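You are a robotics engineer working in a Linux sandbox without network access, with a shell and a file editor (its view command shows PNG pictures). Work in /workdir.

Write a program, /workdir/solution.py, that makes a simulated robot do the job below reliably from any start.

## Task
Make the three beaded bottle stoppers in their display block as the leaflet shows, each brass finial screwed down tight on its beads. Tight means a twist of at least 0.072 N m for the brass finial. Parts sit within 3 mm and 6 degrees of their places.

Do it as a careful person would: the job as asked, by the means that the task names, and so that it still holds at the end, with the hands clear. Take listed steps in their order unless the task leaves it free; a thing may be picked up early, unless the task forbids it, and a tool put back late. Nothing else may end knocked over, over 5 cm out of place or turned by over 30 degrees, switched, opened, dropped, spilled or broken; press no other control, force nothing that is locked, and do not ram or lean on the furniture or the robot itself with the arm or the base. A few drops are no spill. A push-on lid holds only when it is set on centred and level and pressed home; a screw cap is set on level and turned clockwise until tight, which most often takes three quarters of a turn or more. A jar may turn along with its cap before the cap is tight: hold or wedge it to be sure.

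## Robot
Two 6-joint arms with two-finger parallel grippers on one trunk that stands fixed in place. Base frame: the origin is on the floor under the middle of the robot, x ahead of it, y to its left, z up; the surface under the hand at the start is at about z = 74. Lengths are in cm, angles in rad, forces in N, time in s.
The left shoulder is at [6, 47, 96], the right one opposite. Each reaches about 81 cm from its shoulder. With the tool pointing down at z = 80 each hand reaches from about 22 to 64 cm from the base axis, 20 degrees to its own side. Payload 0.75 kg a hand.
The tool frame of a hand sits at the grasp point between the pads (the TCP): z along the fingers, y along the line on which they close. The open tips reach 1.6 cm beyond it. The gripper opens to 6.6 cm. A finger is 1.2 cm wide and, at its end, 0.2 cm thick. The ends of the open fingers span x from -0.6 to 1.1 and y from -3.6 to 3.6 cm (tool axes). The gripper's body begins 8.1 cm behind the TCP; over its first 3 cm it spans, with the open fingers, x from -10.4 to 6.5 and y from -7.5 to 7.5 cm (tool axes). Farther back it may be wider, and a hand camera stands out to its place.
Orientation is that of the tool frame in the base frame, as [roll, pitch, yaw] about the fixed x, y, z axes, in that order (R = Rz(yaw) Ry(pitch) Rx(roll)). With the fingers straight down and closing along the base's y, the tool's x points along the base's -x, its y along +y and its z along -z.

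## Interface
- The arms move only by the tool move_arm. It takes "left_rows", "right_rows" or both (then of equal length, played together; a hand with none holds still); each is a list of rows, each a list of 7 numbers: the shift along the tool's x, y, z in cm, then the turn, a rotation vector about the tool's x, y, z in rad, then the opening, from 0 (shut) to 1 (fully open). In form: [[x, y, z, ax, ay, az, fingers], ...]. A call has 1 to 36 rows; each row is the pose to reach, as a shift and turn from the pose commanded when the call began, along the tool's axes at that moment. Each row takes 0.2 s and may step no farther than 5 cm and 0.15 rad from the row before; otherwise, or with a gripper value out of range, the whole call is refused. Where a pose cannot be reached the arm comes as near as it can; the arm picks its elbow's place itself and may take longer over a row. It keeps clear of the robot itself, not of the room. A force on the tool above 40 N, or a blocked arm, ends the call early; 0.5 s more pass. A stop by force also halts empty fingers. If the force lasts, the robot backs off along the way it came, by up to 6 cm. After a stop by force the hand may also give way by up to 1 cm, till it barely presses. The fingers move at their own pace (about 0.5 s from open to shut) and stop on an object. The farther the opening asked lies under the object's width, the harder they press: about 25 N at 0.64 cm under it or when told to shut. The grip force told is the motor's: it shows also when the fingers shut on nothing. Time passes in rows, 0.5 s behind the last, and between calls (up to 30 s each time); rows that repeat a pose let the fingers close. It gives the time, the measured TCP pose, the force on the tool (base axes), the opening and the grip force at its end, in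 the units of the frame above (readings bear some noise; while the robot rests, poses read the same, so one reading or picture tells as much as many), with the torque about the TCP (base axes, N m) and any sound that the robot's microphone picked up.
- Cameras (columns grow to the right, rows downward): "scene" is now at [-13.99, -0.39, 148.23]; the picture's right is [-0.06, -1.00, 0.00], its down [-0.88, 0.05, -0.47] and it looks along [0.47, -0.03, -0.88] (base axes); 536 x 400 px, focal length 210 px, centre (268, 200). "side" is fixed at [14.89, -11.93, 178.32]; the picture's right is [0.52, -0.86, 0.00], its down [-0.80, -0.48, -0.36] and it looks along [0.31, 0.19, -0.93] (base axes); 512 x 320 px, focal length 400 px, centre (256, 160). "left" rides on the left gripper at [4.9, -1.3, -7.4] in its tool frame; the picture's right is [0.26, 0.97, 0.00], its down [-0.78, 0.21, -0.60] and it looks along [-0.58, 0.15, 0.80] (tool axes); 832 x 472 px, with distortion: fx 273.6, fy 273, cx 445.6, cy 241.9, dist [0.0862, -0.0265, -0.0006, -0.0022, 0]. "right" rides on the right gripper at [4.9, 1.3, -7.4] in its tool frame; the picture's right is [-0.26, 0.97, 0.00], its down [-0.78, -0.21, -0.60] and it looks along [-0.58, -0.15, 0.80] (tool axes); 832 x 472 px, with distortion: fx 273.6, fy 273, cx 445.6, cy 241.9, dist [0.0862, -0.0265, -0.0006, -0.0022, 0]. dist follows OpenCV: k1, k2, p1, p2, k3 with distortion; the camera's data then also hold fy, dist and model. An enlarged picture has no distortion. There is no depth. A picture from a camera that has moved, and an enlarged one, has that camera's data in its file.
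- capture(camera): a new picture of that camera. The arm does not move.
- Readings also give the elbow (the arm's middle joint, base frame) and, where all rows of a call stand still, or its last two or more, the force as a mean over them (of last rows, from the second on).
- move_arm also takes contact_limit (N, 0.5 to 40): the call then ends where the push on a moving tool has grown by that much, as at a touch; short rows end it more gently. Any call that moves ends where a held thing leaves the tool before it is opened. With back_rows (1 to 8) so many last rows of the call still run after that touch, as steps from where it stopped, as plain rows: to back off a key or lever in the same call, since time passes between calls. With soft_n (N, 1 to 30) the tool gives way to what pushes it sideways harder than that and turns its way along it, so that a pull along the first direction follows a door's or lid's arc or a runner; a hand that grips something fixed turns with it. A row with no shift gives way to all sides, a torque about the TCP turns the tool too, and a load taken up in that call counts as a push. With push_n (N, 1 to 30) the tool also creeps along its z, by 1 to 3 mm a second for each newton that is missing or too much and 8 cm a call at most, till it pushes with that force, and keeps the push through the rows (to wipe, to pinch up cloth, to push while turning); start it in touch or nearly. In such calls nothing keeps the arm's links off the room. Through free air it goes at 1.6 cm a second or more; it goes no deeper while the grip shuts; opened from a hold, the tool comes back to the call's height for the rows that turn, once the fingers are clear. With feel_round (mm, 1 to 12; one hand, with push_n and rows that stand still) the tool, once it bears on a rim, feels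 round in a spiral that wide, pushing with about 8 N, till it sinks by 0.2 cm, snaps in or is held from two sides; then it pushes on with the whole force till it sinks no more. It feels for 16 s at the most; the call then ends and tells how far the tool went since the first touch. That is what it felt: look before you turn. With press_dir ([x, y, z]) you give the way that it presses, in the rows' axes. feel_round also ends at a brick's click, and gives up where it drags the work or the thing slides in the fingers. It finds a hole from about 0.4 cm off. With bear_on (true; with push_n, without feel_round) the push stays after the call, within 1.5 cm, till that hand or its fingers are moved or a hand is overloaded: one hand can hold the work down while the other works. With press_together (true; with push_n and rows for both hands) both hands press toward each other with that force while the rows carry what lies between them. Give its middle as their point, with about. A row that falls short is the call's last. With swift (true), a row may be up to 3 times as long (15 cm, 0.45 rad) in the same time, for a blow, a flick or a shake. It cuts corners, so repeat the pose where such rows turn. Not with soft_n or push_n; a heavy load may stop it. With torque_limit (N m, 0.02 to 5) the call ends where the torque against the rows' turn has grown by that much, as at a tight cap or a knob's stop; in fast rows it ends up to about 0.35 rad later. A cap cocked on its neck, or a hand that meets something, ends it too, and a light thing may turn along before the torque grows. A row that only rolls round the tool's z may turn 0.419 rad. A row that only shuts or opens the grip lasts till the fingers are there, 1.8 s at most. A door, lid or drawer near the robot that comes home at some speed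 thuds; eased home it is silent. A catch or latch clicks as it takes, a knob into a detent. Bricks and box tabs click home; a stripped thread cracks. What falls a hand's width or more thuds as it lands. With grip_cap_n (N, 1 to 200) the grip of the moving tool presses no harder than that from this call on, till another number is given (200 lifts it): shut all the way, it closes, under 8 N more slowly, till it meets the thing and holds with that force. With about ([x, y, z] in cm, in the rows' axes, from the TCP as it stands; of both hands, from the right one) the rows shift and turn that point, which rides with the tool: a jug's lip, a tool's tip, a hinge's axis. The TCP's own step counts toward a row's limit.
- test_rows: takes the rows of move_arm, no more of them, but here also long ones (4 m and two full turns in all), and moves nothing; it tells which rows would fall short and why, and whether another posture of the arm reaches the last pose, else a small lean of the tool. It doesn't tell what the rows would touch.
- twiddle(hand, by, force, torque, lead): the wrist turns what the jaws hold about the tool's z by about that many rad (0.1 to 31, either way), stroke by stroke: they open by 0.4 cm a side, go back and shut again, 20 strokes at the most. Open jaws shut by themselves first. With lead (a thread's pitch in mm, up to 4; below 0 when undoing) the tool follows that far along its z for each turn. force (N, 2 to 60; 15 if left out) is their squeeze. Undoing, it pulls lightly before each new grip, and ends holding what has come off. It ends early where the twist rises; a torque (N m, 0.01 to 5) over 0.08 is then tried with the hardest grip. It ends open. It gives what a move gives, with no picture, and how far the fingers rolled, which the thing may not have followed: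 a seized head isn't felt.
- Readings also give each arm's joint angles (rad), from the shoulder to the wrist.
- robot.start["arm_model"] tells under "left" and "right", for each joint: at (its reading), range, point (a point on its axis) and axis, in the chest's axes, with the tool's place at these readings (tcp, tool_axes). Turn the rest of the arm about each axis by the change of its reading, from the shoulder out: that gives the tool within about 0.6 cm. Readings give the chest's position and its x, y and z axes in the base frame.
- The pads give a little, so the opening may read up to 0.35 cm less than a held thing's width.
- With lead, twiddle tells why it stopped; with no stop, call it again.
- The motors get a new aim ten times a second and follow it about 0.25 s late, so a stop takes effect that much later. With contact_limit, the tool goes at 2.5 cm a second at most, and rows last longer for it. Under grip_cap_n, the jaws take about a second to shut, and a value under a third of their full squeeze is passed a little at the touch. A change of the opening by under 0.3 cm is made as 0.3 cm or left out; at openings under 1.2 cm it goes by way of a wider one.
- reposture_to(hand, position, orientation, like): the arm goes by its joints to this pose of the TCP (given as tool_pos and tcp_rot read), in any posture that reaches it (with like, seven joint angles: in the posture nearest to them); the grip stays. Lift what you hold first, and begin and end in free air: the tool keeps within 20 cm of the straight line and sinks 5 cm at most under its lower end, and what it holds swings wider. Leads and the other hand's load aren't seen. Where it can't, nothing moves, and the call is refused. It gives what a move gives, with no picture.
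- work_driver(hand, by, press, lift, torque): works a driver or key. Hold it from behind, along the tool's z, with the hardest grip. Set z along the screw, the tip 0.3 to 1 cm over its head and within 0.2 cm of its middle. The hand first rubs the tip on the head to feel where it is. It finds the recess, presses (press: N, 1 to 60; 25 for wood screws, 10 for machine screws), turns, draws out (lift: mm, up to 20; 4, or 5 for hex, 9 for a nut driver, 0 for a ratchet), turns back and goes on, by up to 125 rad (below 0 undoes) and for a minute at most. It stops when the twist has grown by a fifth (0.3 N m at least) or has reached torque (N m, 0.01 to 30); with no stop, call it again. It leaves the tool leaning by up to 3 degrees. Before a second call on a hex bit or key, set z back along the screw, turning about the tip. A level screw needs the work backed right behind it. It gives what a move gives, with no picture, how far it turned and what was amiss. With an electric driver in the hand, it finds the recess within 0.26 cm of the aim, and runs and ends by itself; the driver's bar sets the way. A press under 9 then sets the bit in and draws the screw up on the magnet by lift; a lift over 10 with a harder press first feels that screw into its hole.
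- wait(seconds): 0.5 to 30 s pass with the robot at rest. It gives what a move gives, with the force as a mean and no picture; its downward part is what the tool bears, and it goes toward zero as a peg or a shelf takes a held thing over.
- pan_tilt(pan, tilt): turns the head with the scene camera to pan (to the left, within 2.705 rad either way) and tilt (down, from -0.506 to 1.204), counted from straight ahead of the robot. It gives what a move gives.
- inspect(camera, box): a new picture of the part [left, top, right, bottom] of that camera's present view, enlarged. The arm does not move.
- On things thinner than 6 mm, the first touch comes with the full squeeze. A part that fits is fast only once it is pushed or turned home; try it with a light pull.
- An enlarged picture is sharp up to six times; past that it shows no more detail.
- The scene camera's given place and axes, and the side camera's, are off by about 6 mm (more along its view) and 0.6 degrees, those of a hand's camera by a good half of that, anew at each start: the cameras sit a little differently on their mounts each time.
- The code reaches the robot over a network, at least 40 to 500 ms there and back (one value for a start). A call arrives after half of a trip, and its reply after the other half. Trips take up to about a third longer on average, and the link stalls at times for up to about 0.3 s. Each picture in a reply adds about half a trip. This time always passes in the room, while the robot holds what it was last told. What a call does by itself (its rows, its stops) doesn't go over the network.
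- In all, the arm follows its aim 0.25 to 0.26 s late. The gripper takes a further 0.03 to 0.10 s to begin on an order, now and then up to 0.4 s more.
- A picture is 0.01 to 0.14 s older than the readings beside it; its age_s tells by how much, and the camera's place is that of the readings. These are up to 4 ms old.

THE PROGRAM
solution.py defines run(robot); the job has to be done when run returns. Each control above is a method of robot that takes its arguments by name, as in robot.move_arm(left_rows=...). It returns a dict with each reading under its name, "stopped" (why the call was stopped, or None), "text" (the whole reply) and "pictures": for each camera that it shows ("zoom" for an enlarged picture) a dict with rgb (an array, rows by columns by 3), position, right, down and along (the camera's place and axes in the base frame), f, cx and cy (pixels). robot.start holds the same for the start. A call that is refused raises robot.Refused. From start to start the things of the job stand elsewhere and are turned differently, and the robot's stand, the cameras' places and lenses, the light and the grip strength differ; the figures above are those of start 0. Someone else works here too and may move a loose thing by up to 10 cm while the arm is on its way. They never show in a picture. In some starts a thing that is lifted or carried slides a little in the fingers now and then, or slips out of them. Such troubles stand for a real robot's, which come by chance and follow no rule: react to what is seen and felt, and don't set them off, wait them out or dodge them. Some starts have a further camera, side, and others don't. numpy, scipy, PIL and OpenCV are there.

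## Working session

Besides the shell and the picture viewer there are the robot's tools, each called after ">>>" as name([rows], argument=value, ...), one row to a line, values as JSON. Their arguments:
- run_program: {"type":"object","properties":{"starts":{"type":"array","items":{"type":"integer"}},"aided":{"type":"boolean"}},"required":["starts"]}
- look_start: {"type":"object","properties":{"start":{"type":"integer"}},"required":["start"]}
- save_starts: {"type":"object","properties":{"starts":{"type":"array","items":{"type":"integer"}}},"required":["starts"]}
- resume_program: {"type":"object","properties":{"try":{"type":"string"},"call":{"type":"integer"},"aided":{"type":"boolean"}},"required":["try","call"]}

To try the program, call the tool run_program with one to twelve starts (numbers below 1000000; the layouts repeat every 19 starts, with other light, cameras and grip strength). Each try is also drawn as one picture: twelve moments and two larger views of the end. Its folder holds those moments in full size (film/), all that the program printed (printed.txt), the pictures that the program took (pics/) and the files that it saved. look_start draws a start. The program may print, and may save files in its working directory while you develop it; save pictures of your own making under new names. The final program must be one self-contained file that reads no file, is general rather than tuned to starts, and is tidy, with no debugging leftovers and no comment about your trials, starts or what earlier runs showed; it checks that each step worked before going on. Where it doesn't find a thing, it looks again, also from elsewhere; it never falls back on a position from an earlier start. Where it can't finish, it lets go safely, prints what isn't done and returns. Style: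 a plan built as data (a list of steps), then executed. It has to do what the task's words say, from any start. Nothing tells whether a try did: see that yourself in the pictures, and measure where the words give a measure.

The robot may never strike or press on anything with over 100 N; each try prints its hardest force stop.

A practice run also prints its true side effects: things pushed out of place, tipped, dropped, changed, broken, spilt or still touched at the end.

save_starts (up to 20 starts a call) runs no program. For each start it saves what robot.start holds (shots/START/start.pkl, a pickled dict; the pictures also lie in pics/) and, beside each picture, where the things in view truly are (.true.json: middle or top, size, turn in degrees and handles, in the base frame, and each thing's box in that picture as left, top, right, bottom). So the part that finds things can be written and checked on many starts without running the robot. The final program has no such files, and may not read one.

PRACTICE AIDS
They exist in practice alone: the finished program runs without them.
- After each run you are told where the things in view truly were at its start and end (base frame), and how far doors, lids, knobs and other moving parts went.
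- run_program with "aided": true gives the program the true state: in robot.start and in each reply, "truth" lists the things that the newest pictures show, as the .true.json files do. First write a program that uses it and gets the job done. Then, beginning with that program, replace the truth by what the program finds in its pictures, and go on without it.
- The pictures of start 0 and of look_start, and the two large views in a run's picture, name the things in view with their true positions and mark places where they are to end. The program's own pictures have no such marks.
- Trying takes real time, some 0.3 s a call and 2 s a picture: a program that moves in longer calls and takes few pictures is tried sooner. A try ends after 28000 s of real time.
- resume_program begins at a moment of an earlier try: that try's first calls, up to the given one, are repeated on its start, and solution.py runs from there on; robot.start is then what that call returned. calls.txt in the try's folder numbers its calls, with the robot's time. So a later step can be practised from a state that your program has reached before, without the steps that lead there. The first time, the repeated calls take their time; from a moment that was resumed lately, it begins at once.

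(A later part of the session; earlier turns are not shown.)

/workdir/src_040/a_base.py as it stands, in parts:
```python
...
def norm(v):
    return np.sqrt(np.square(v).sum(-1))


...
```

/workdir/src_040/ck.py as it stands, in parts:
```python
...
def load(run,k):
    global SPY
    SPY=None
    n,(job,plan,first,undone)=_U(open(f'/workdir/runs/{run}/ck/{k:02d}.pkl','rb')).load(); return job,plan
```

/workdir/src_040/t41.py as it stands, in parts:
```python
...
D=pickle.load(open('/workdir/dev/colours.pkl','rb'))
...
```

```bash
cd /workdir/runs; grep -E " M |Error|collar|span|fit " 043_start58/log.txt | cut -c14- | sed -E 's/ lag \[[^]]*\]//; s/\/2\.[0-9]+\/t.,.//' | cut -c1-230
```

```text
  turn collar 0.63 61
ollar 0.7335376231811723 [-0.11 -0.04 -0.06]
ollar grip 2.54 2186/17/6.57/t0,0 {'name': 'brass finial', 'centre': [52.2, 11.0, 87.0], 'size': [1.6, 1.6, 1.7], 'yaw': -146.0, 'tilt': 0, 'foot_top_z': [86.2, 87.9]}
pan [ 22.5 -60. ] [ 0.19 -0.46 -0.87]
 1  | gain 2 stem 0 | 2185/17/1.49/t1,1 2185/17/1.49/t1,1 2186/17/1.43/t1,1 2186/17/1.46/t1,1 2186/17/1.49/t1,1 2187/17/1.49/t1,1 2187/17 | T 0.12 0.22 0.19 0.16 F [-5.4, 2.4, 0.9] [[52.1, 10.9, 77.3]]
 1  | gain 1 stem 0 | 2187/17/1.49/t1,1 2187/17/1.49/t0,0 2187/17/1.43/t0,1 2187/17/1.46/t1,1 2188/17/1.49/t1,1 2188/17/1.49/t1,1 2188/17 | T 0.11 0.25 0.28 0.15 F [-7.2, 2.7, 0.2] [[52.1, 10.9, 77.3]]
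 1  | gain 1 stem 0 | 2189/16/1.49/t1,1 2189/16/1.49/t1,1 2189/16/1.43/t1,1 2189/16/1.46/t1,1 2190/16/1.49/t1,1 2190/16/1.49/t1,1 2190/16 | T 0.12 0.21 0.26 0.16 F [-6.6, 2.3, -0.3] [[52.1, 10.9, 77.3]]
 1  | gain 1 stem 0 | 2190/16/1.49/t0,0 2190/16/1.49/t0,0 2190/16/1.46/t0,0 2190/16/1.43/t0,0 2191/16/1.49/t0,0 2191/16/1.49/t0,0 2191/16 | T 0.12 0.24 0.22 0.16 F [-6.0, 1.9, 0.8] [[52.1, 10.9, 77.3]]
 -1  | gain -1 stem -1 | 2191/16/1.49/t1,1 2191/16/1.49/t1,1 2190/16/1.49/t0,0 2190/16/1.46/t0,0 2190/15/1.43/t0,0 2190/15/1.49/t0,0 2190/15 | T -0.14 -0.10 -0.18 -0.15 F [3.9, -1.9, 0.2] [[52.1, 10.9, 77.3]]
 -1  | gain -2 stem 0 | 2190/15/1.49/t0,0 2190/15/1.49/t0,0 2189/15/1.49/t0,0 2189/15/1.46/t0,0 2189/15/1.43/t0,0 2188/15/1.49/t0,0 2188/15 | T -0.17 -0.09 -0.24 -0.18 F [4.0, -2.0, -0.2] [[52.1, 10.9, 77.3]]
 -1  | gain -11 stem 0 | 2188/15/1.49/t1,1 2188/15/1.49/t1,1 2187/15/1.49/t0,0 2187/15/1.46/t0,0 2186/15/1.43/t0,0 2177/15/1.43/t0,0 2177/15 | T -0.19 -0.13 -0.16 -0.15 F [4.9, -2.1, -0.5] [[52.1, 10.9, 77.3]]
 -1  | gain -44 stem 0 | 2177/15/1.43/t1,1 2177/15/1.43/t1,1 2167/15/1.43/t1,1 2155/15/1.43/t1,1 2144/15/1.43/t1,1 2133/15/1.43/t1,1 2133/15 | T -0.19 -0.13 -0.08 -0.07 F [3.0, -2.0, 0.0] [[52.1, 10.9, 77.3]]
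 -1  | gain -45 stem 0 | 2132/15/1.43/t0,0 2132/15/1.43/t0,0 2121/15/1.43/t0,0 2110/15/1.43/t0,0 2099/15/1.43/t0,0 2088/15/1.43/t1,1 2087/15 | T -0.09 -0.08 -0.08 -0.08 F [2.6, -0.6, -0.1] [[52.1, 10.9, 77.3]]
 -1  | gain -46 stem 0 | 2087/15/1.43/t0,0 2087/15/1.43/t0,0 2076/15/1.43/t0,0 2065/15/1.43/t0,0 2053/15/1.43/t1,1 2042/15/1.43/t1,1 2041/15 | T -0.05 -0.09 -0.07 -0.06 F [1.1, -0.7, 1.3] [[52.1, 10.9, 77.3]]
 1  | gain 45 stem 0 | 2040/15/1.43/t1,1 2040/15/1.43/t1,1 2051/15/1.43/t1,1 2063/15/1.43/t1,1 2074/15/1.43/t1,1 2085/15/1.43/t1,1 2085/15 | T 0.08 0.04 0.04 0.08 F [-5.6, 2.5, -0.2] [[52.2, 10.9, 77.3]]
 1  | gain 45 stem 0 | 2085/15/1.43/t1,1 2085/15/1.43/t1,1 2096/15/1.43/t1,1 2107/15/1.43/t1,1 2119/15/1.43/t1,1 2130/15/1.43/t1,1 2130/15 | T 0.07 0.05 0.10 0.06 F [-6.1, 2.2, 0.3] [[52.2, 10.9, 77.3]]
 1  | gain 44 stem 0 | 2130/15/1.43/t0,0 2130/15/1.43/t0,0 2141/15/1.43/t0,0 2152/15/1.43/t0,0 2163/15/1.43/t0,0 2174/15/1.43/t1,1 2174/15 | T 0.05 0.10 0.11 0.21 F [-7.6, 2.9, 0.4] [[52.2, 10.9, 77.3]]
it 0.6114375725432991 [ 0.   -0.   -0.    0.28  0.    0.06]
 rig 2174/-5/1.43/t1,1 2164/-5/1.43/t1,1 2153/-5/1.43/t1,1 2141/-5/1.43/t1,1 2130/-5/1.43/t1,1 | T -0.10 -0.07 -0.05 -0.02
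 rig 2130/-5/1.43/t1,1 2119/-5/1.43/t1,1 2108/-5/1.43/t1,1 2096/-5/1.43/t1,1 2085/-5/1.43/t1,1 | T -0.03 -0.03 -0.02 -0.03
 rig 2085/-5/1.43/t1,1 2074/-5/1.43/t1,1 2063/-5/1.43/t1,1 2051/-5/1.43/t0,0 2040/-5/1.43/t0,0 | T 0.01 0.01 0.02 0.01
 rig 2040/-5/1.43/t1,1 2029/-5/1.43/t1,1 2018/-5/1.43/t1,1 2007/-5/1.43/t1,1 1995/-5/1.43/t1,1 | T 0.00 -0.02 0.01 0.03
 rig 1995/-5/1.43/t1,1 2006/-5/1.43/t1,1 2018/-5/1.43/t1,1 2029/-5/1.43/t1,1 2040/-5/1.43/t1,1 | T 0.03 0.05 0.06 0.03
 rig 2040/-5/1.43/t1,1 2051/-5/1.43/t1,1 2062/-5/1.43/t1,1 2073/-5/1.43/t1,1 2085/-5/1.43/t1,1 | T 0.00 0.01 0.05 -0.02
 rig 2085/-5/1.43/t1,1 2096/-5/1.43/t1,1 2107/-5/1.43/t1,1 2118/-5/1.43/t1,1 2130/-5/1.43/t1,1 | T 0.03 0.01 0.00 0.05
 rig 2130/-5/1.43/t1,1 2140/-5/1.43/t1,1 2151/-5/1.43/t1,1 2163/-5/1.43/t1,1 2173/-5/1.43/t1,1 | T 0.03 0.07 0.07 0.16
 rig 2173/-5/1.43/t2,2 2181/-5/1.46/t2,2 2186/-5/1.46/t2,2 2186/-5/1.49/t2,2 2187/-5/1.49/t2,1 | T 0.18 0.20 0.12 0.09
 rig 2187/-5/1.49/t2,2 2187/-5/1.43/t2,2 2187/-5/1.46/t2,2 2188/-5/1.49/t2,2 2188/-5/1.49/t2,2 | T 0.14 0.20 0.18 0.08
 rig 2188/-5/1.49/t2,2 2188/-5/1.49/t1,1 2187/-5/1.46/t1,1 2187/-5/1.43/t1,1 2180/-5/1.43/t1,1 | T -0.14 -0.05 -0.10 -0.15
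 rig 2180/-5/1.46/t1,1 2170/-5/1.46/t1,1 2158/-5/1.46/t1,1 2147/-5/1.46/t1,1 2136/-5/1.46/t1,1 | T -0.11 -0.05 -0.01 -0.07
 rig 2136/-5/1.43/t1,1 2125/-5/1.43/t1,1 2113/-5/1.43/t1,1 2101/-5/1.43/t1,1 2090/-5/1.43/t1,1 | T -0.03 -0.01 -0.04 -0.05
```

```bash
cd /workdir/src; cat > t50.py <<'EOF'
import pickle,sys,numpy as np
wrap=lambda a,p=360:(a+p/2)%p-p/2
run=sys.argv[1]; every=int(sys.argv[2]); D=pickle.load(open('/workdir/runs/'+run+'/spy.pkl','rb')); log=D['log']
last=None; tot=np.zeros(4); k=0
for n,(name,kw,r) in enumerate(log):
    T=r.get('truth') or []
    f=[t for t in T if 'finial' in t['name'] and t['centre'][2]>85]
    if not f: continue
    c=np.array(f[0]['centre']); P=[]
    for nm in ('finial','barrel','round','cube','stem'):
        P.append(min([t for t in T if nm in t['name']],key=lambda t:np.linalg.norm(np.array(t['centre'])-c),default=None))
    if None in P: continue
    Y=np.array([p['yaw'] for p in P]); rel=Y[:4]-Y[4]
    if last is not None:
        d=-wrap(rel-last); tot+=d
        if abs(d[0])>3:
            k+=1
            if k%every==0: print(n,tot.astype(int),[p['tilt'] for p in P],[np.round(np.array(p['centre'])-P[4]['centre'],1).tolist() for p in P[:4]],r['left_wrist_torque'][2])
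    last=rel
EOF
python3 t50.py 034_start42 7 | cut -c1-170; echo; python3 t50.py 043_start58 6 | cut -c1-170; echo; python3 t50.py 042_start58 3 | cut -c1-170
```

```text
27 [50 -1 -1  0] [1, 1, 1, 1, 1] [[0.0, 0.0, 5.6], [0.0, -0.1, 3.8], [0.0, 0.0, 2.0], [0.0, 0.0, 0.2]] 0.08
41 [99 -1 -1  0] [0, 0, 0, 0, 0] [[0.0, 0.0, 5.6], [0.0, -0.1, 3.8], [0.0, 0.0, 2.0], [0.0, 0.0, 0.2]] 0.16
56 [146   0  -1   0] [1, 1, 1, 1, 1] [[0.0, 0.0, 5.6], [0.0, 0.0, 3.8], [0.0, 0.1, 2.0], [0.0, 0.1, 0.2]] 0.19
67 [97  0  0  0] [0, 0, 0, 0, 0] [[0.0, 0.0, 5.6], [0.0, -0.1, 3.8], [0.0, 0.0, 2.0], [0.0, 0.0, 0.2]] -0.09
81 [47 -1 -1  0] [1, 1, 1, 1, 1] [[0.0, -0.1, 5.6], [0.0, -0.1, 3.8], [0.0, 0.0, 2.0], [0.0, 0.0, 0.2]] -0.05
91 [-5 -1 -1  0] [1, 1, 1, 1, 1] [[0.0, -0.1, 5.6], [0.0, -0.1, 3.8], [0.0, 0.0, 2.0], [0.0, 0.0, 0.2]] -0.07
102 [-58  -1  -1   0] [2, 2, 2, 2, 2] [[0.0, -0.2, 5.6], [0.1, -0.2, 3.8], [0.1, 0.0, 2.0], [0.1, 0.0, 0.2]] -0.01
112 [-37  -2  -2  -1] [1, 1, 1, 1, 1] [[0.0, -0.1, 5.6], [0.0, -0.1, 3.9], [0.0, 0.0, 2.1], [0.0, 0.0, 0.3]] 0.02
123 [15 -1 -1  0] [1, 1, 1, 1, 1] [[0.0, -0.1, 5.6], [0.1, -0.1, 3.8], [0.1, 0.0, 2.0], [0.1, 0.1, 0.2]] 0.05
133 [67 -1 -1  0] [1, 1, 1, 1, 1] [[0.0, -0.1, 5.6], [0.1, -0.1, 3.9], [0.1, -0.1, 2.1], [0.0, 0.0, 0.3]] 0.06
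146 [120   0  -1   0] [1, 1, 1, 1, 1] [[0.0, -0.1, 5.5], [0.0, -0.1, 3.8], [0.0, 0.0, 2.0], [0.0, 0.0, 0.2]] 0.14
160 [168   0   0   1] [1, 1, 1, 1, 1] [[0.1, -0.1, 5.6], [0.1, -0.1, 3.8], [0.1, 0.0, 2.0], [0.1, 0.0, 0.2]] 0.24
183 [127   0  -1   0] [1, 1, 1, 1, 1] [[0.0, -0.1, 5.6], [0.0, -0.1, 3.8], [0.0, 0.0, 2.1], [0.0, 0.0, 0.3]] -0.14
210 [73  0 -1  0] [3, 3, 3, 3, 3] [[-0.1, -0.3, 5.5], [0.0, -0.3, 3.8], [0.0, -0.1, 2.0], [0.0, 0.0, 0.2]] -0.09

93 [-65   0   0   0] [0, 0, 0, 0, 0] [[0.0, 0.0, 5.6], [0.0, 0.0, 3.8], [0.0, 0.0, 2.0], [0.0, 0.1, 0.2]] -0.09
104 [-133    0    0    0] [1, 1, 1, 1, 1] [[0.0, 0.0, 5.6], [0.0, 0.0, 3.8], [-0.1, 0.0, 2.0], [-0.1, 0.1, 0.2]] -0.07
122 [-90  -1  -1  -1] [1, 1, 1, 1, 1] [[0.0, 0.1, 5.6], [0.1, 0.1, 3.8], [0.0, 0.1, 2.0], [0.0, 0.1, 0.2]] 0.07
134 [-23   0   0  -1] [0, 0, 0, 0, 0] [[0.1, 0.0, 5.6], [0.1, 0.0, 3.8], [0.0, -0.1, 2.0], [0.0, 0.0, 0.2]] 0.11
166 [-67   0   0  -1] [1, 1, 1, 1, 1] [[0.1, 0.1, 5.6], [0.1, 0.1, 3.9], [0.0, 0.0, 2.1], [0.0, 0.1, 0.3]] -0.03
175 [-135    0    0   -1] [0, 0, 0, 0, 0] [[0.1, 0.0, 5.6], [0.1, 0.0, 3.8], [0.0, 0.0, 2.0], [0.0, 0.1, 0.2]] 0.02
187 [-180    0    0   -1] [1, 1, 1, 1, 1] [[0.1, -0.1, 5.6], [0.1, -0.1, 3.8], [0.1, -0.1, 2.0], [0.0, 0.0, 0.2]] 0.03
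197 [-113    0    0   -1] [1, 1, 1, 1, 1] [[0.1, 0.0, 5.6], [0.1, 0.0, 3.8], [0.0, 0.0, 2.0], [-0.1, 0.0, 0.2]] 0.05
211 [-46   0   0   0] [1, 1, 1, 1, 1] [[0.2, 0.0, 5.5], [0.2, 0.0, 3.8], [0.1, -0.1, 2.0], [0.0, 0.0, 0.2]] 0.03
237 [-6  0  0  0] [1, 1, 1, 1, 1] [[0.1, 0.0, 5.6], [0.2, 0.0, 3.8], [0.1, 0.0, 2.0], [0.0, 0.0, 0.2]] -0.15
252 [-73   0   0  -1] [1, 1, 1, 1, 1] [[0.1, -0.1, 5.6], [0.1, -0.1, 3.9], [0.1, -0.1, 2.1], [0.0, 0.0, 0.3]] -0.01

42 [30  1  1  0] [4, 4, 4, 4, 4] [[-0.1, -0.4, 5.5], [0.0, -0.3, 3.7], [0.0, -0.1, 2.0], [0.1, 0.0, 0.2]] 0.05
133 [ 0  0  0 -1] [4, 4, 4, 4, 4] [[0.0, -0.3, 5.6], [0.0, -0.2, 3.8], [0.0, -0.1, 2.1], [0.1, 0.0, 0.3]] 0.0
142 [-21   1   1   0] [5, 5, 5, 5, 5] [[0.4, 0.3, 5.5], [0.2, 0.2, 3.8], [0.2, 0.2, 2.0], [0.1, 0.0, 0.2]] 0.02
152 [12  0  0 -1] [4, 4, 4, 4, 4] [[-0.1, -0.4, 5.6], [-0.1, -0.3, 3.8], [0.0, -0.1, 2.1], [0.1, -0.1, 0.3]] 0.04
180 [54  1  1  0] [5, 5, 5, 5, 5] [[0.3, 0.3, 5.5], [0.2, 0.2, 3.8], [0.1, 0.0, 2.0], [-0.1, 0.0, 0.2]] -0.05
189 [100   1   1   0] [4, 4, 4, 4, 4] [[-0.1, -0.4, 5.6], [-0.1, -0.3, 3.8], [0.0, -0.2, 2.0], [0.0, -0.1, 0.3]] 0.1
237 [120   1   1   0] [6, 6, 5, 5, 5] [[0.5, 0.2, 5.6], [0.3, 0.2, 3.8], [0.1, 0.1, 2.1], [-0.1, 0.0, 0.3]] -0.14
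```

```bash
cd /workdir/src; wc -l *.py; cat mk.sh; cat i_skills.py
```

```text
   276 a_base.py
   117 b_calib.py
   153 c_shapes.py
     8 ck.py
   145 d_fit.py
    66 dv.py
   213 e_room.py
    10 ed.py
     2 env.py
   153 f_cell.py
   233 g_sight.py
   174 h_planner.py
   550 i_skills.py
   115 j_plan.py
    36 mock.py
    13 plot.py
     8 sh.py
    88 spy.py
    13 t1.py
    21 t10.py
    23 t11.py
    12 t12.py
    15 t13.py
     7 t14.py
    27 t15.py
    18 t16.py
     7 t17.py
     4 t18.py
    11 t19.py
    24 t2.py
     9 t20.py
     7 t21.py
    11 t22.py
    10 t23.py
    21 t24.py
    11 t25.py
     8 t26.py
     9 t27.py
    15 t28.py
    18 t29.py
    30 t3.py
    10 t30.py
    15 t31.py
    14 t32.py
    25 t33.py
    17 t34.py
    18 t35.py
    16 t36.py
     7 t37.py
    13 t38.py
    26 t39.py
     5 t4.py
    31 t40.py
    14 t41.py
     4 t42.py
    16 t43.py
    20 t44.py
    23 t45.py
    37 t46.py
    25 t47.py
     8 t48.py
    31 t49.py
    14 t5.py
    19 t50.py
    38 t6.py
    19 t7.py
    17 t8.py
    17 t9.py
    17 t_kin.py
    38 x1.py
    53 x10.py
     1 x2.py
    20 x3.py
    35 x4.py
    51 x5.py
     2 x6.py
    22 x7.py
    11 x8.py
    36 x8_lib.py
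     3 x9.py
  3479 total
cd /workdir/src; cat a_base.py b_calib.py c_shapes.py d_fit.py e_room.py f_cell.py $(ls g_*.py h_*.py i_*.py j_*.py 2>/dev/null) "$@" > ../solution.py


# ------------------------------------------------------------ looking around

# Places of the left hand (x, y, z, heading, lean), mirrored for the right one.
SURVEY = [(30, 36, 92, -15, -20), (32, 42, 96, -5, -25), (42, 54, 92, 20, -25), (48, 50, 94, 45, -25),
          (49, 48, 95, 30, 15), (44, 49, 97, -50, -25), (57, 28, 96, -95, 15), (53, 17, 96, -100, 15),
          (38, 26, 96, -75, 10), (46, 20, 92, -60, 40), (40, 10, 94, -50, 30), (42, 4, 97, -45, 20),
          (36, 0, 95, -20, 60), (44, 14, 99, -30, 50), (44, 26, 100, -15, 25), (28, 22, 90, 10, 25),
          (34, 12, 102, 25, 5), (30, 4, 92, -10, 15), (26, 10, 96, -55, -10), (32, 18, 98, -20, 0)]


class Scout:
    """Finds the things with the hands' cameras, and again when they are not where they were."""

    def __init__(self, cell):
        self.cell = cell

    def stations(self, vary):
        """The survey's places as arms and joint angles, a little varied if so asked."""
        found = []
        for arm, place in itertools.product(self.cell.arms, SURVEY):
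            with suppress(Trouble):
                found.append((arm, self.cell.station(arm, *(place + vary * np.random.uniform(-1, 1, 5) * [2, 3, 2, 10, 5]))))
        return found

    def tour(self, stations):
        """Pictures from those of the stations that are clear."""
        cell, views = self.cell, []
        for arm, goal in stations:
            if cell.obstacles(arm, parked=True).gaps(arm.balls(goal, FULL_OPEN)).min() > 1.5:
                with suppress(Trouble):
                    cell.travel(arm, goal, FULL_OPEN)
                    views.append(arm.look())
        if len(views) < 2:
            raise Trouble("the arms can't get about to look")
        return views

    def survey(self, vary):
        """Calibrate the arms and find everything. Gives the leaflet's beads for each hole."""
        cell, views = self.cell, self.tour(self.stations(vary))
        points, _ = calibrate(views, {arm.hand: arm.kinematics for arm in cell.arms})
        for arm in cell.arms:
            arm.target = arm.joints
        block = find_block(views)
        board = find_board(views, block.p[2] + BLOCK.bottom)
        table = Pose(board.p + BOARD.bottom * UP)
        cell.leaflet = find_leaflet(views, points, block, table.p[2])
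        cell.block, cell.board, cell.table, cell.fixtures = block, board, table, []
        find_parts(cell, views)
        cell.fixtures = [(REST, part.pose) for part in cell.parts if part.shape is STEM and part.pose is not None]
        return read_leaflet(views, cell.leaflet, cell.parts)

    def search(self, part):
        """Look for a part near the place where it was last seen, and then everywhere."""
        def distance(station):
            camera = station[0].camera_at(station[1])
            return norm(camera.p - part.last_seen) * (1.5 - unit(part.last_seen - camera.p) @ camera.axis)

        if part.last_seen is not None:
            stations = self.stations(False)
            limit = sorted(map(distance, stations))[6]
            find_parts(self.cell, self.tour([station for station in stations if distance(station) < limit]))
        if part.pose is None:
            self.recount()
        if part.pose is None:
            raise Trouble(f"the {part} is nowhere to be seen")

    def recount(self):
        """Find the block, with what stands in it, and all loose parts anew."""
        cell, views = self.cell, self.tour(self.stations(True))
        block = find_block(views)
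        for part in cell.parts:
            if part.hole is None:
                part.lose()
            else:
                part.pose = block @ cell.block.inverse() @ part.pose
        cell.block = block
        find_parts(cell, views)

    def examine(self, arm, part):
        """Take a close look at a loose part. If it turns out to be another one, the two swap places."""
        cell, place, span = self.cell, part.pose.p, part.shape.radius + 0.8
        view = arm.look(part.pose.place(corners_of((-2.2, 2.2), (-2.2, 2.2), (-span, span))))
        looker, ground = Looker([view], place, span, cell.screens([part])), cell.ground(place)
        if part.shape is STEM:
            sightings = [(*recognise(looker, STEM, [part.pose], 0.4, 1), part)]
        else:
            colours = colours_at([view], place) + [part.colour]
            rivals = [other for other in cell.parts if other.hole is None and other.colour in colours]
            fits = {shape: recognise(looker, shape, [shape.standing(place, axes, ground) for axes in shape.attitudes], 0.3, 4)
                    for shape in {other.shape for other in rivals}}
            sightings = [(score - 2 * max(colour_misses([view], pose.p)[other.colour] - 0.02, 0) - 0.12 * (other is not part),
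                          pose, other) for other in rivals for score, pose in [fits[other.shape]]]
        score, pose, seen = max(sightings, key=lambda sighting: sighting[0])
        if seen.shape is CUBE:
            pose = find_bore(view, pose, part.pose.axis)
        note("examine", part, [(round(f[0], 2), str(f[2])) for f in sightings], pose.p, pose.p - place, pose.axis)  #DEV
        shot(view, [(seen.shape, pose)], f"{part} {score:.2f}", cell.screens([part]))  #DEV
        if score < 0.37:
            part.lose()
            raise Trouble(f"the {part} is not where it was")
        part.pose, seen.pose = seen.pose, pose
        if seen is not part:
            raise Trouble(f"that is the {seen} and not the {part}")

    def look_at(self, arms, hole, top):
        """Pictures of what stands in a hole, up to that point."""
        ends = np.array([self.cell.block.place(HOLES[hole]), top])
        return [arm.look((ends[:, None] + corners_of(*[(-1.8, 1.8)] * 3)).reshape(-1, 3)) for arm in arms]

    def compare(self, views, hole, shape, guess, modes, held=False):
        """Fit a part in the pictures, after laying each of them onto what stands in the hole already.

        Gives how far that base lies from its known place in the first picture, and the part's score and pose.
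        """
        cell, stack = self.cell, [part for part in self.cell.stack(hole) if part.shape.seat < shape.seat]
        foot, mouth = cell.block.place(HOLES[hole]), cell.mouth(hole, shape)
        screens = [thing for thing in cell.screens(cell.stack(hole)) if stack or thing[0] is not BLOCK] + views[0].screens
        if stack:
            base = [(COLLAR, stack[0].pose), (ROD, stack[0].pose)] + [(part.shape, part.pose) for part in stack[1:]]
            pivot, play, radius = stack[0].pose.place(STEM.bottom * UP), spread([0.02, 0.02, 0.1], 0.2), 4.5
        else:
            base, pivot, play, radius = [(BLOCK, cell.block)], foot, spread([0, 0, 0.005], 0.2), 8
        fits = [Looker([view], (foot + mouth) / 2, radius, screens + [(shape, guess)]).fit(base, pivot, play) for view in views]
        if max(fit.score for fit in fits) < 0.25:
            raise Astray(f"the {base[0][0].name} is not where it was")
        marks = [fit.motion.place(mouth) for fit in fits]
        note("   base", [(round(fit.score, 2), mark - mouth) for fit, mark in zip(fits, marks)])  #DEV
        for view, mark in zip(views, marks):
            view.pose = view.pose.shifted(marks[0] - mark)
        placed = [(body, fits[0].motion @ pose) for body, pose in base]
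        guess = guess if held else fits[0].motion @ guess
        fit = Looker(views, guess.p, shape.radius + 0.8, screens + placed).fit([(shape, guess)], guess.p, modes)
        note("   part", round(fit.score, 2), guess.gap_to(fit.motion @ guess) * np.repeat([57.3, 1], 3))  #DEV
        for view, base_fit in zip(views, fits): shot(view, placed + [(shape, fit.motion @ guess)], f"{base_fit.score:.2f} {fit.score:.2f}", screens)  #DEV
        return fits[0].motion, fit.score, fit.motion @ guess

    def sees_seated(self, arms, part, hole, attitudes, least_score):
        """Whether the part rests on its seat in one of these attitudes. If not, it counts as lost."""
        shape, place = part.shape, self.cell.seat(part.shape, hole) + 0.35 * (part.shape is FINIAL) * UP
        views, sightings = self.look_at(arms, hole, place + shape.top * UP), []
        part.lose()
        for guess in (Pose(place, axes) for axes in attitudes):
            offset, score, pose = self.compare(views, hole, shape, guess, spread([0.02, 0.02, 0.15], [0.1, 0.1, 0.2]))
            sightings.append((score, offset.inverse() @ pose))
        score, pose = max(sightings, key=lambda sighting: sighting[0])
        if score > least_score and abs(pose.p[2] - place[2]) < 0.45:
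            part.pose, part.hole = Pose(np.r_[place[:2], pose.p[2]] if shape is FINIAL else place, about(2, heading_of(pose.R[:, 0]))), hole
            check("confirm", arms[0], part, hole, round(score, 2), pose.p - place)  #DEV
        else: note("not seated", part, score, pose.p - place)  #DEV
        return part.hole is not None

    def has_fallen_home(self, part, hole):
        """Whether a part that was lost over its hole has come to rest on its seat."""
        if part.last_seen is None or norm((part.last_seen - self.cell.seat(part.shape, hole))[:2]) > 2.5:
            return False
        for arm in self.cell.arms:
            self.cell.park(arm)
        return self.sees_seated(self.cell.arms, part, hole, leaning(0, 22, 90 if part.shape in (CUBE, STEM) else 1), 0.4)

    def read_turn(self, views, hole):
        """How far the stem has turned clockwise since it was last seen. The cube tells which face of the collar is which."""
        stem, cube = self.cell.stack(hole)[:2]
        looker, turns = Looker(views[:1], stem.pose.p, 3.0, self.cell.screens([stem, cube])), []
        for part, shape, period in ((stem, COLLAR, 60), (cube, CUBE, 90)):
            guesses = [Pose(part.pose.p, about(2, -turn * DEG) @ part.pose.R) for turn in range(0, period, 15)]
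            fits = [(looker.fit([(shape, guess)], guess.p, spread([0, 0, 0.12], 0.15)), guess) for guess in guesses]
            fit, guess = max(fits, key=lambda found: found[0].score)
            turns.append(-heading_of((fit.motion @ guess).R[:, 0]) + heading_of(part.pose.R[:, 0]))
            part.pose = Pose(part.pose.p, (fit.motion @ guess).R)
            note("   turn", shape.name, round(fit.score, 2), round(wrap(turns[-1]) / DEG))  #DEV
        choices = wrap(turns[0] - 18 * DEG, 60 * DEG) + np.array([18, 78, 138]) * DEG
        return min(choices, key=lambda turn: abs(wrap(turn - turns[1], 90 * DEG)) + 0.04 * turn)


# ------------------------------------------------------------------ handling

class Fitter:
    """Picks parts up, lays them down, and puts them into the holes and onto the rods."""

    def __init__(self, cell, scout):
        self.cell, self.scout, self.held, self.widths = cell, scout, None, {}

    def plan(self, part, hole, whim, begun=()):
        """The way to the hole or, failing that, to a free spot. A part with neither has to be found anew."""
        for goal in dict.fromkeys([hole, None]):
            way = Planner(self.cell, part, goal, whim).best(begun)[1]
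            if way is not None:
                note("way", part, show(way))  #DEV
                return way
        part.lose()
        raise Trouble(f"there is no way to move the {part}")

    def carry(self, part, hole, whim):
        """Bring a part to its seat in a hole or, without one, to a free spot."""
        for _ in range(5):
            put = self.pick(part, hole, whim)
            if put.seats:
                return self.insert(part, hole, put)
            self.lay_down(part, put)
            if hole is None:
                return None
        raise Trouble(f"the {part} won't lie as it should")

    def pick(self, part, hole, whim):
        """Go to the part, look at it and lift it. Gives the reach with which to put it."""
        way = self.plan(part, hole, whim)
        for _ in range(5):
            self.cell.travel(way[0].arm, way[0].joints[1], way[0].opening(part.shape))
            self.scout.examine(way[0].arm, part)
            way = self.plan(part, hole, whim)
            if way[0].is_near():
                break
        else:
            raise Trouble(f"no grip on the {part} holds up to a closer look")
        pick, arm = way[0], way[0].arm
        arm.width = pick.opening(part.shape)
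        arm.line(pick.tool.shifted(-2.5 * pick.tool.axis), pick.tool)
        arm.settle(pick.tool)
        arm.grip(0)
        note("gripped", part, arm.opening, arm.pose.local(part.pose.p), pick.grip.p)  #DEV
        part.lose()
        self.held, arm.load = (part, pick), (part.shape, pick.grip)
        self.check_grip(arm, part)
        arm.line(pick.tool.raised(pick.lift))
        self.check_grip(arm, part)
        self.widths[part.shape] = arm.opening
        return way[1]

    def check_grip(self, arm, part):
        if not 0.72 * part.shape.width < arm.opening < part.shape.width + 0.3:
            raise Trouble(f"the {part} is not in the {arm.hand} hand")

    def let_go(self, arm, part, pose, opening):
        arm.grip(opening)
        part.pose, self.held, arm.load = pose, None, None
        tool = arm.kinematics.tool(arm.target)
        arm.line(tool.shifted(-STAND_OFF * tool.axis))

    def lay_down(self, part, put):
        arm = put.arm
        self.cell.travel(arm, put.joints[2])
        arm.line(put.tool.raised(0.6))
        arm.line(put.tool, pace=0.3, free=False)
        self.check_grip(arm, part)
        self.let_go(arm, part, self.cell.laid(part.shape, put.part), put.opening(part.shape))

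    def empty_hand(self):
        """Lay down what is still held after a trouble, or note where it was lost."""
        if self.held is None:
< truncated lines 335-354 >
...rt lies in the hand, where it may have slid. Gives the hole's mouth or the rod's tip."""
        shape, held, sightings = part.shape, arm.pose @ arm.load[1], []
        views = self.scout.look_at([arm, self.cell.other(arm)], hole, held.place(shape.top * UP))
        for doubt in (1, 3):
            play = doubt * spread([0.03, 0.07, 0.03], [0.2, 0.12, 0.2], arm.pose.R)
            sightings.append(self.scout.compare(views, hole, shape, held, play, held=True))
            if sightings[0][1] > 0.5:
                break
        offset, score, pose = sightings[-1] if sightings[-1][1] > sightings[0][1] + 0.08 else sightings[0]
        if score < 0.25:
            raise Trouble(f"the {part} does not lie in the hand as it should")
        arm.load = shape, arm.pose.inverse() @ pose
        return offset.place(self.cell.mouth(hole, shape))

    def line_up(self, arm, part, hole):
        """Hover until the pictures show the part upright over its mouth, which is given."""
        for _ in range(5):
            self.check_grip(arm, part)
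            mouth = self.sight(arm, part, hole)
            goal = self.holding_at(arm, mouth + HOVER * UP)
            gap = arm.pose.gap_to(goal)
            if norm(gap[:3]) < 0.12 and norm(gap[3:5]) < 0.9:
                return mouth
            arm.line(goal)
        raise Trouble(f"the {part} won't come into line")

    def insert(self, part, hole, put):
        """Lower the part into the hole or onto the rod. Where it misses, lift it and aim again."""
        cell, arm, shape = self.cell, put.arm, part.shape
        by_corners = shape is STEM and arm.opening < 2.72
        arm.load = shape, put.grip @ Pose(np.zeros(3), about(2, by_corners * np.pi / 6))
        cell.travel(arm, put.joints[2])
        for attempt in range(5):
            mouth = self.line_up(arm, part, hole) + 0.12 * (attempt > 1) * level(2.1 * attempt)
            above = self.holding_at(arm, mouth + 0.35 * UP)
            arm.line(above, pace=0.5)
            arm.settle(above, arm.load[1].place(shape.bottom * UP))
            check("above", arm, part, hole, arm.pose.gap_to(above)[3:])  #DEV
            if self.start_thread(arm, part, hole, mouth) if shape is FINIAL else self.slide_on(arm, part, hole, mouth):
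                axes = rested(shape, arm.pose @ arm.load[1], 0.5).R
                self.let_go(arm, part, Pose(cell.seat(shape, hole), axes), put.opening(shape))
                if not self.scout.sees_seated([arm, cell.other(arm)], part, hole, [axes], 0.25):
                    raise Trouble(f"the {part} is not on its seat")
                return
            arm.line(self.holding_at(arm, mouth + HOVER * UP))
        raise Trouble(f"the {part} won't go down")

    def lower(self, arm, point, pace):
        """Whether the held part's bottom got down to that point."""
        goal = self.holding_at(arm, point)
        arm.line(goal, pace=pace, free=False)
        note("   lowered", arm.pose.p - goal.p, arm.reading("force"))  #DEV
        return arm.pose.p[2] < goal.p[2] + 0.4

    def miss(self, arm, part, hole):
        """How far the held part's bottom is seen from the mouth."""
        mouth = self.sight(arm, part, hole)
        check("miss", arm, part, hole, (arm.pose @ arm.load[1]).place(part.shape.bottom * UP) - mouth)  #DEV
        return (arm.pose @ arm.load[1]).place(part.shape.bottom * UP) - mouth

    def slide_on(self, arm, part, hole, mouth):
        """Whether the part found its hole or rod, and went down to where it is let go."""
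        shape = part.shape
        if not self.lower(arm, mouth - 0.9 * UP, 0.4):
            return False
        miss = self.miss(arm, part, hole)
        depth = (self.cell.mouth(hole, shape) - self.cell.seat(shape, hole))[2] - shape.bottom - release_of(shape)
        return norm(miss[:2]) < 0.6 and miss[2] < -0.3 and self.lower(arm, mouth - depth * UP, 0.8)

    def start_thread(self, arm, part, hole, mouth):
        """Set the finial on the rod and give it a first turn. From here on, lifting it could pull the stem out."""
        part.last_seen, self.held = mouth, None
        for _ in range(3):
            self.lower(arm, mouth - 0.4 * UP, 0.25)
            miss = self.miss(arm, part, hole) * [1, 1, 0]
            if norm(miss) < 0.2:
                break
            mouth = (arm.pose @ arm.load[1]).place(FINIAL.bottom * UP) * [1, 1, 0] - miss + mouth * UP
            arm.line(self.holding_at(arm, mouth + 0.35 * UP), pace=0.4, free=False)
        else:
            self.lower(arm, mouth - 0.4 * UP, 0.25)
        turning = Swing(self.cell, arm, arm.kinematics.tool(arm.target), (arm.pose @ arm.load[1]).p, hole)
        turning.go(turning.span()[1], Wedge())
        check("turned", arm, part, hole, turning.angle / DEG)  #DEV
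        return True


# ------------------------------------------------------------------ screwing

TURN = 2 * np.pi
PIVOT_DEPTH = 9.0
FACET = 45 * DEG
STROKES = np.array([30, 37.5, 45, 82.5, 90, 97.5, 105]) * DEG
TIGHTENING = 70 * DEG


@dataclass(frozen=True)
class Wedge:
    """How the hand jams a stem in its hole: it tilts it along the line of the jaws and pushes along the fingers.

    A hard wedge keeps its direction while the hand swings, a light one goes round with the hand.
    """
    tilt: float = 0.0
    push: float = 0.0
    hard: bool = False


# Whenever the stem turns along with the finial, the next wedge takes over.
WEDGES = [Wedge(0, 0.15), Wedge(5 * DEG, 0.3)] + [
    Wedge(tilt * DEG, 0.55, True) for tilt in (6, -7, 7.5, -8, 8.5, -9, 9.5, -10, 10, -10, 10, -10, 10)]


class Swing:
    """A leaning hand that goes round the upright axis of a stopper."""

    STEP = 7.5 * DEG

    def __init__(self, cell, arm, tool, centre, hole):
        self.arm, self.tool, self.centre, self.angle = arm, tool, centre, 0.0
        self.obstacles, self.spans = cell.obstacles(arm, cell.stack(hole), parked=True), {}

    def pose(self, angle, wedge=Wedge(), bearing=None):
        """The tool at that angle, with the wedge directed as it would be at the bearing."""
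        bearing = angle if bearing is None else bearing
        tilt = wedge.tilt * self.arm.side * np.cross(UP, self.tool.R[:, 1])
        jam = moved(self.centre - PIVOT_DEPTH * UP, np.r_[tilt, wedge.push * self.tool.axis])
        after, before = (moved(self.centre, np.r_[turn * UP, 0, 0, 0]) for turn in (bearing, angle - bearing))
        return after @ jam @ before @ self.tool

    def limit(self, way, wedge):
        """How far the hand can go that way."""
        kinematics, last, reached = self.arm.kinematics, None, 0.0
        for angle in np.arange(11) * self.STEP:
            pose = self.pose(way * angle, wedge)
            q = kinematics.solve(pose, EASY_JOINTS if last is None else last)
            if (q is None or kinematics.spare(pose) < 0.8 or (last is not None and abs(q - last).max() > 0.5)
                    or room_for(self.obstacles, self.arm, q, FINIAL.width + JAW_PLAY) < 0.5):
                break
            last, reached = q, angle
        return reached

    def span(self, wedge=Wedge()):
        """The first and, clockwise from there, the last angle that the hand reaches with and without the wedge."""
        if wedge not in self.spans:
            self.spans[wedge] = np.array([self.limit(1, wedge), self.limit(-1, wedge)])
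        return np.minimum(self.spans[wedge], abs(self.span()) if wedge != Wedge() else np.inf) * [1, -1]

    def longest(self, wedge):
        """The longest stroke with that wedge. Strokes by whole facets of the knurl keep the jaws on its flats."""
        return max(STROKES[STROKES < np.ptp(self.span(wedge)) + 0.01], default=0.0)

    def go(self, angle, wedge=None):
        """Swing to that angle, either in free air or with the finial in the jaws and a wedge on the way."""
        angles = np.linspace(self.angle, angle, int(abs(angle - self.angle) / self.STEP + 0.99) + 1)
        if wedge is None:
            poses = [self.pose(on) for on in angles[len(angles) > 1:]]
        else:
            bearing = angles.mean() if wedge.hard else None
            poses = [self.pose(on, wedge, bearing) for on in np.r_[self.angle, angles, angle]] + [self.pose(angle)]
        self.angle = angle
        self.arm.follow(self.arm.trace(poses), wedge is None)


class Turner:
    """Screws a finial down in strokes, since the arms can't reach it from straight above."""

    def __init__(self, cell, scout, widths):
        self.cell, self.scout, self.widths, self.swing, self.hole = cell, scout, widths, None, None

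    def come_to(self, hole):
        """Bring the open hand with the widest swing to the finial."""
        cell, pose, swings = self.cell, self.cell.stack(hole)[-1].pose, []
        for arm, lean, aside in itertools.product(cell.arms, np.array([30, 40, 50]) * DEG, (0, -30 * DEG, 30 * DEG)):
            tool = hand_at(FINIAL, pose, aim(heading_of(pose.p - arm.kinematics.shoulder) + aside, lean))
            swing = Swing(cell, arm, tool, pose.p, hole)
            strokes = [swing.longest(wedge) for wedge in (WEDGES[1], WEDGES[6], WEDGES[7])]
            merit = strokes[0] * (2 - lean) + np.minimum(strokes[1:], FACET).sum() - 0.1 * abs(aside)
            swings += [(merit, swing)] * bool(strokes[0] and strokes[1])
        if not swings:
            raise Trouble("no hand can turn the finial")
        swing = max(swings, key=lambda found: found[0])[1]
        note("swings", [(s.arm.hand[0], [round(s.longest(WEDGES[k]) / DEG) for k in (1, 6, 7)]) for _, s in swings], swing.arm.hand, swing.tool.axis)  #DEV
        self.swing, self.hole, tool = swing, hole, swing.tool
        cell.travel(swing.arm, swing.arm.solve(tool.shifted(-STAND_OFF * tool.axis), EASY_JOINTS), FINIAL.width + JAW_PLAY)
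        self.watch([swing.arm, cell.other(swing.arm)])
        swing.go(0.0)

    def watch(self, arms):
        """Aim the swing at the finial. Gives the gap under it, and how far the stem has turned along."""
        swing, hole, finial = self.swing, self.hole, self.cell.stack(self.hole)[-1]
        views = self.scout.look_at(arms, hole, finial.pose.p)
        followed = self.scout.read_turn(views, hole)
        offset, score, seen = self.scout.compare(views, hole, FINIAL, finial.pose, spread(0, [0.1, 0.1, 0.08]))
        if score < 0.25:
            finial.lose()
            raise Trouble("the finial is not on its rod")
        change = np.clip(offset.local(seen.p) - finial.pose.p, -0.25, 0.25)
        finial.pose = finial.pose.raised(0.4 * change[2])
        centre, gap = offset.place(finial.pose.p + change * [1, 1, 0]), (finial.pose.p - self.cell.seat(FINIAL, hole))[2]
        swing.tool, swing.centre = swing.tool.shifted(centre - swing.centre), centre
        check("watch", swing.arm, finial, hole, "gap %.2f followed %.0f" % (gap, followed / DEG), centre - self.cell.seat(FINIAL, hole))  #DEV
        note("     change", change, round(score, 2))  #DEV
        return gap, followed

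    def take_hold(self):
        """Shut the jaws on the finial's knurl. The opening tells if they are on the barrel below or on the dome."""
        swing, arm = self.swing, self.swing.arm
        for _ in range(4):
            arm.settle(swing.pose(swing.angle))
            arm.grip(0)
            excess = arm.opening - self.widths[FINIAL]
            note("   hold", arm.opening, round(excess, 2))  #DEV
            if abs(excess) < 0.1:
                return
            arm.grip(FINIAL.width + JAW_PLAY)
            swing.tool = swing.tool.raised(0.15 * np.sign(excess))
        raise Trouble("the jaws find no hold on the finial")

    def stroke(self, angle, wedge):
        """Turn the finial clockwise by that angle, swing back with open jaws, and watch what came of it.

        Gives the gap under the finial, how far the stem has turned along, and how far the jaws may have slipped.
        A slip shows in their opening, as the knurl is not round.
        """
        swing, arm = self.swing, self.swing.arm
        start = (swing.span(wedge).sum() + angle) / 2
        if abs(start - swing.angle) > 0.01:
            swing.go(start)
            self.watch([arm])
        self.take_hold()
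        openings = [arm.opening]
        for share in (0.5, 1) if wedge.hard else (1,):
            swing.go(start - share * angle, wedge)
            openings.append(arm.opening)
            check("half", arm, self.cell.stack(self.hole)[-1], self.hole, arm.opening)  #DEV
        arm.grip(FINIAL.width + JAW_PLAY)
        swing.go(start)
        return *self.watch([arm]), wedge.hard * np.mean(abs(np.diff(openings)) > 0.04) * angle

    def screw_down(self):
        """Turn the finial down onto the beads, where it stalls against a hard wedge, and on until it is tight."""
        wedges = [wedge for wedge in WEDGES if self.swing.longest(wedge)]
        gap, tightened, spare = release_of(FINIAL), None, 3.5 * TURN
        for _ in range(int(9 * TURN / self.swing.longest(WEDGES[1])) + 45):
            wedge = wedges[0]
            angle = min(self.swing.longest(wedge), FACET if wedge.hard and gap < 0.25 else np.inf)
            gap, followed, slipped = self.stroke(angle, wedge)
            gain = max(angle - followed - slipped - 3 * DEG, 0)
            stalled = followed > 13 * DEG or slipped > 0.9 * angle
            spare -= gain * (gap < 0.2)
            if tightened is not None:
                tightened += gain
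            elif stalled and wedge.hard:
                tightened = 0
            if stalled and not (wedge.hard and gain > 12 * DEG):
                wedges.pop(0)
            note("  stroke", round(angle / DEG), "stage", len(WEDGES) - len(wedges), "tilt", round(wedge.tilt / DEG, 1), "followed", round(followed / DEG), "slipped", round(slipped / DEG), "tightened", round((tightened or 0) / DEG))  #DEV
            if not wedges or spare < 0 or (stalled and (tightened or 0) > TIGHTENING):
                if gap < 0.3:
                    return
                break
        raise Trouble("the finial does not come down on the beads")

    def face_front(self):
        """Turn the whole stopper until it shows the faces that the leaflet shows."""
        swing, (stem, cube) = self.swing, self.cell.stack(self.hole)[:2]
        for _ in range(8):
            self.watch([swing.arm, self.cell.other(swing.arm)])
            collar_turn, cube_turn = (heading_of(self.cell.block.R.T @ part.pose.R[:, 0]) for part in (stem, cube))
            angles = (cube_turn + 14 * DEG) % (TURN / 4) - 14 * DEG + np.array([0, TURN / 4])
            angle = min(angles, key=lambda turn: abs(wrap(collar_turn - turn - TURN / 12, TURN / 6)) + 0.05 * turn)
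            note("  front", round(collar_turn / DEG), round(cube_turn / DEG), round(angle / DEG))  #DEV
            if abs(angle) < 3.5 * DEG:
                return
            self.stroke(min(angle, np.ptp(swing.span())), Wedge())

    def leave(self):
        self.swing.go(0.0)
        tool = self.swing.tool
        self.swing.arm.line(tool.shifted(-STAND_OFF * tool.axis))
```

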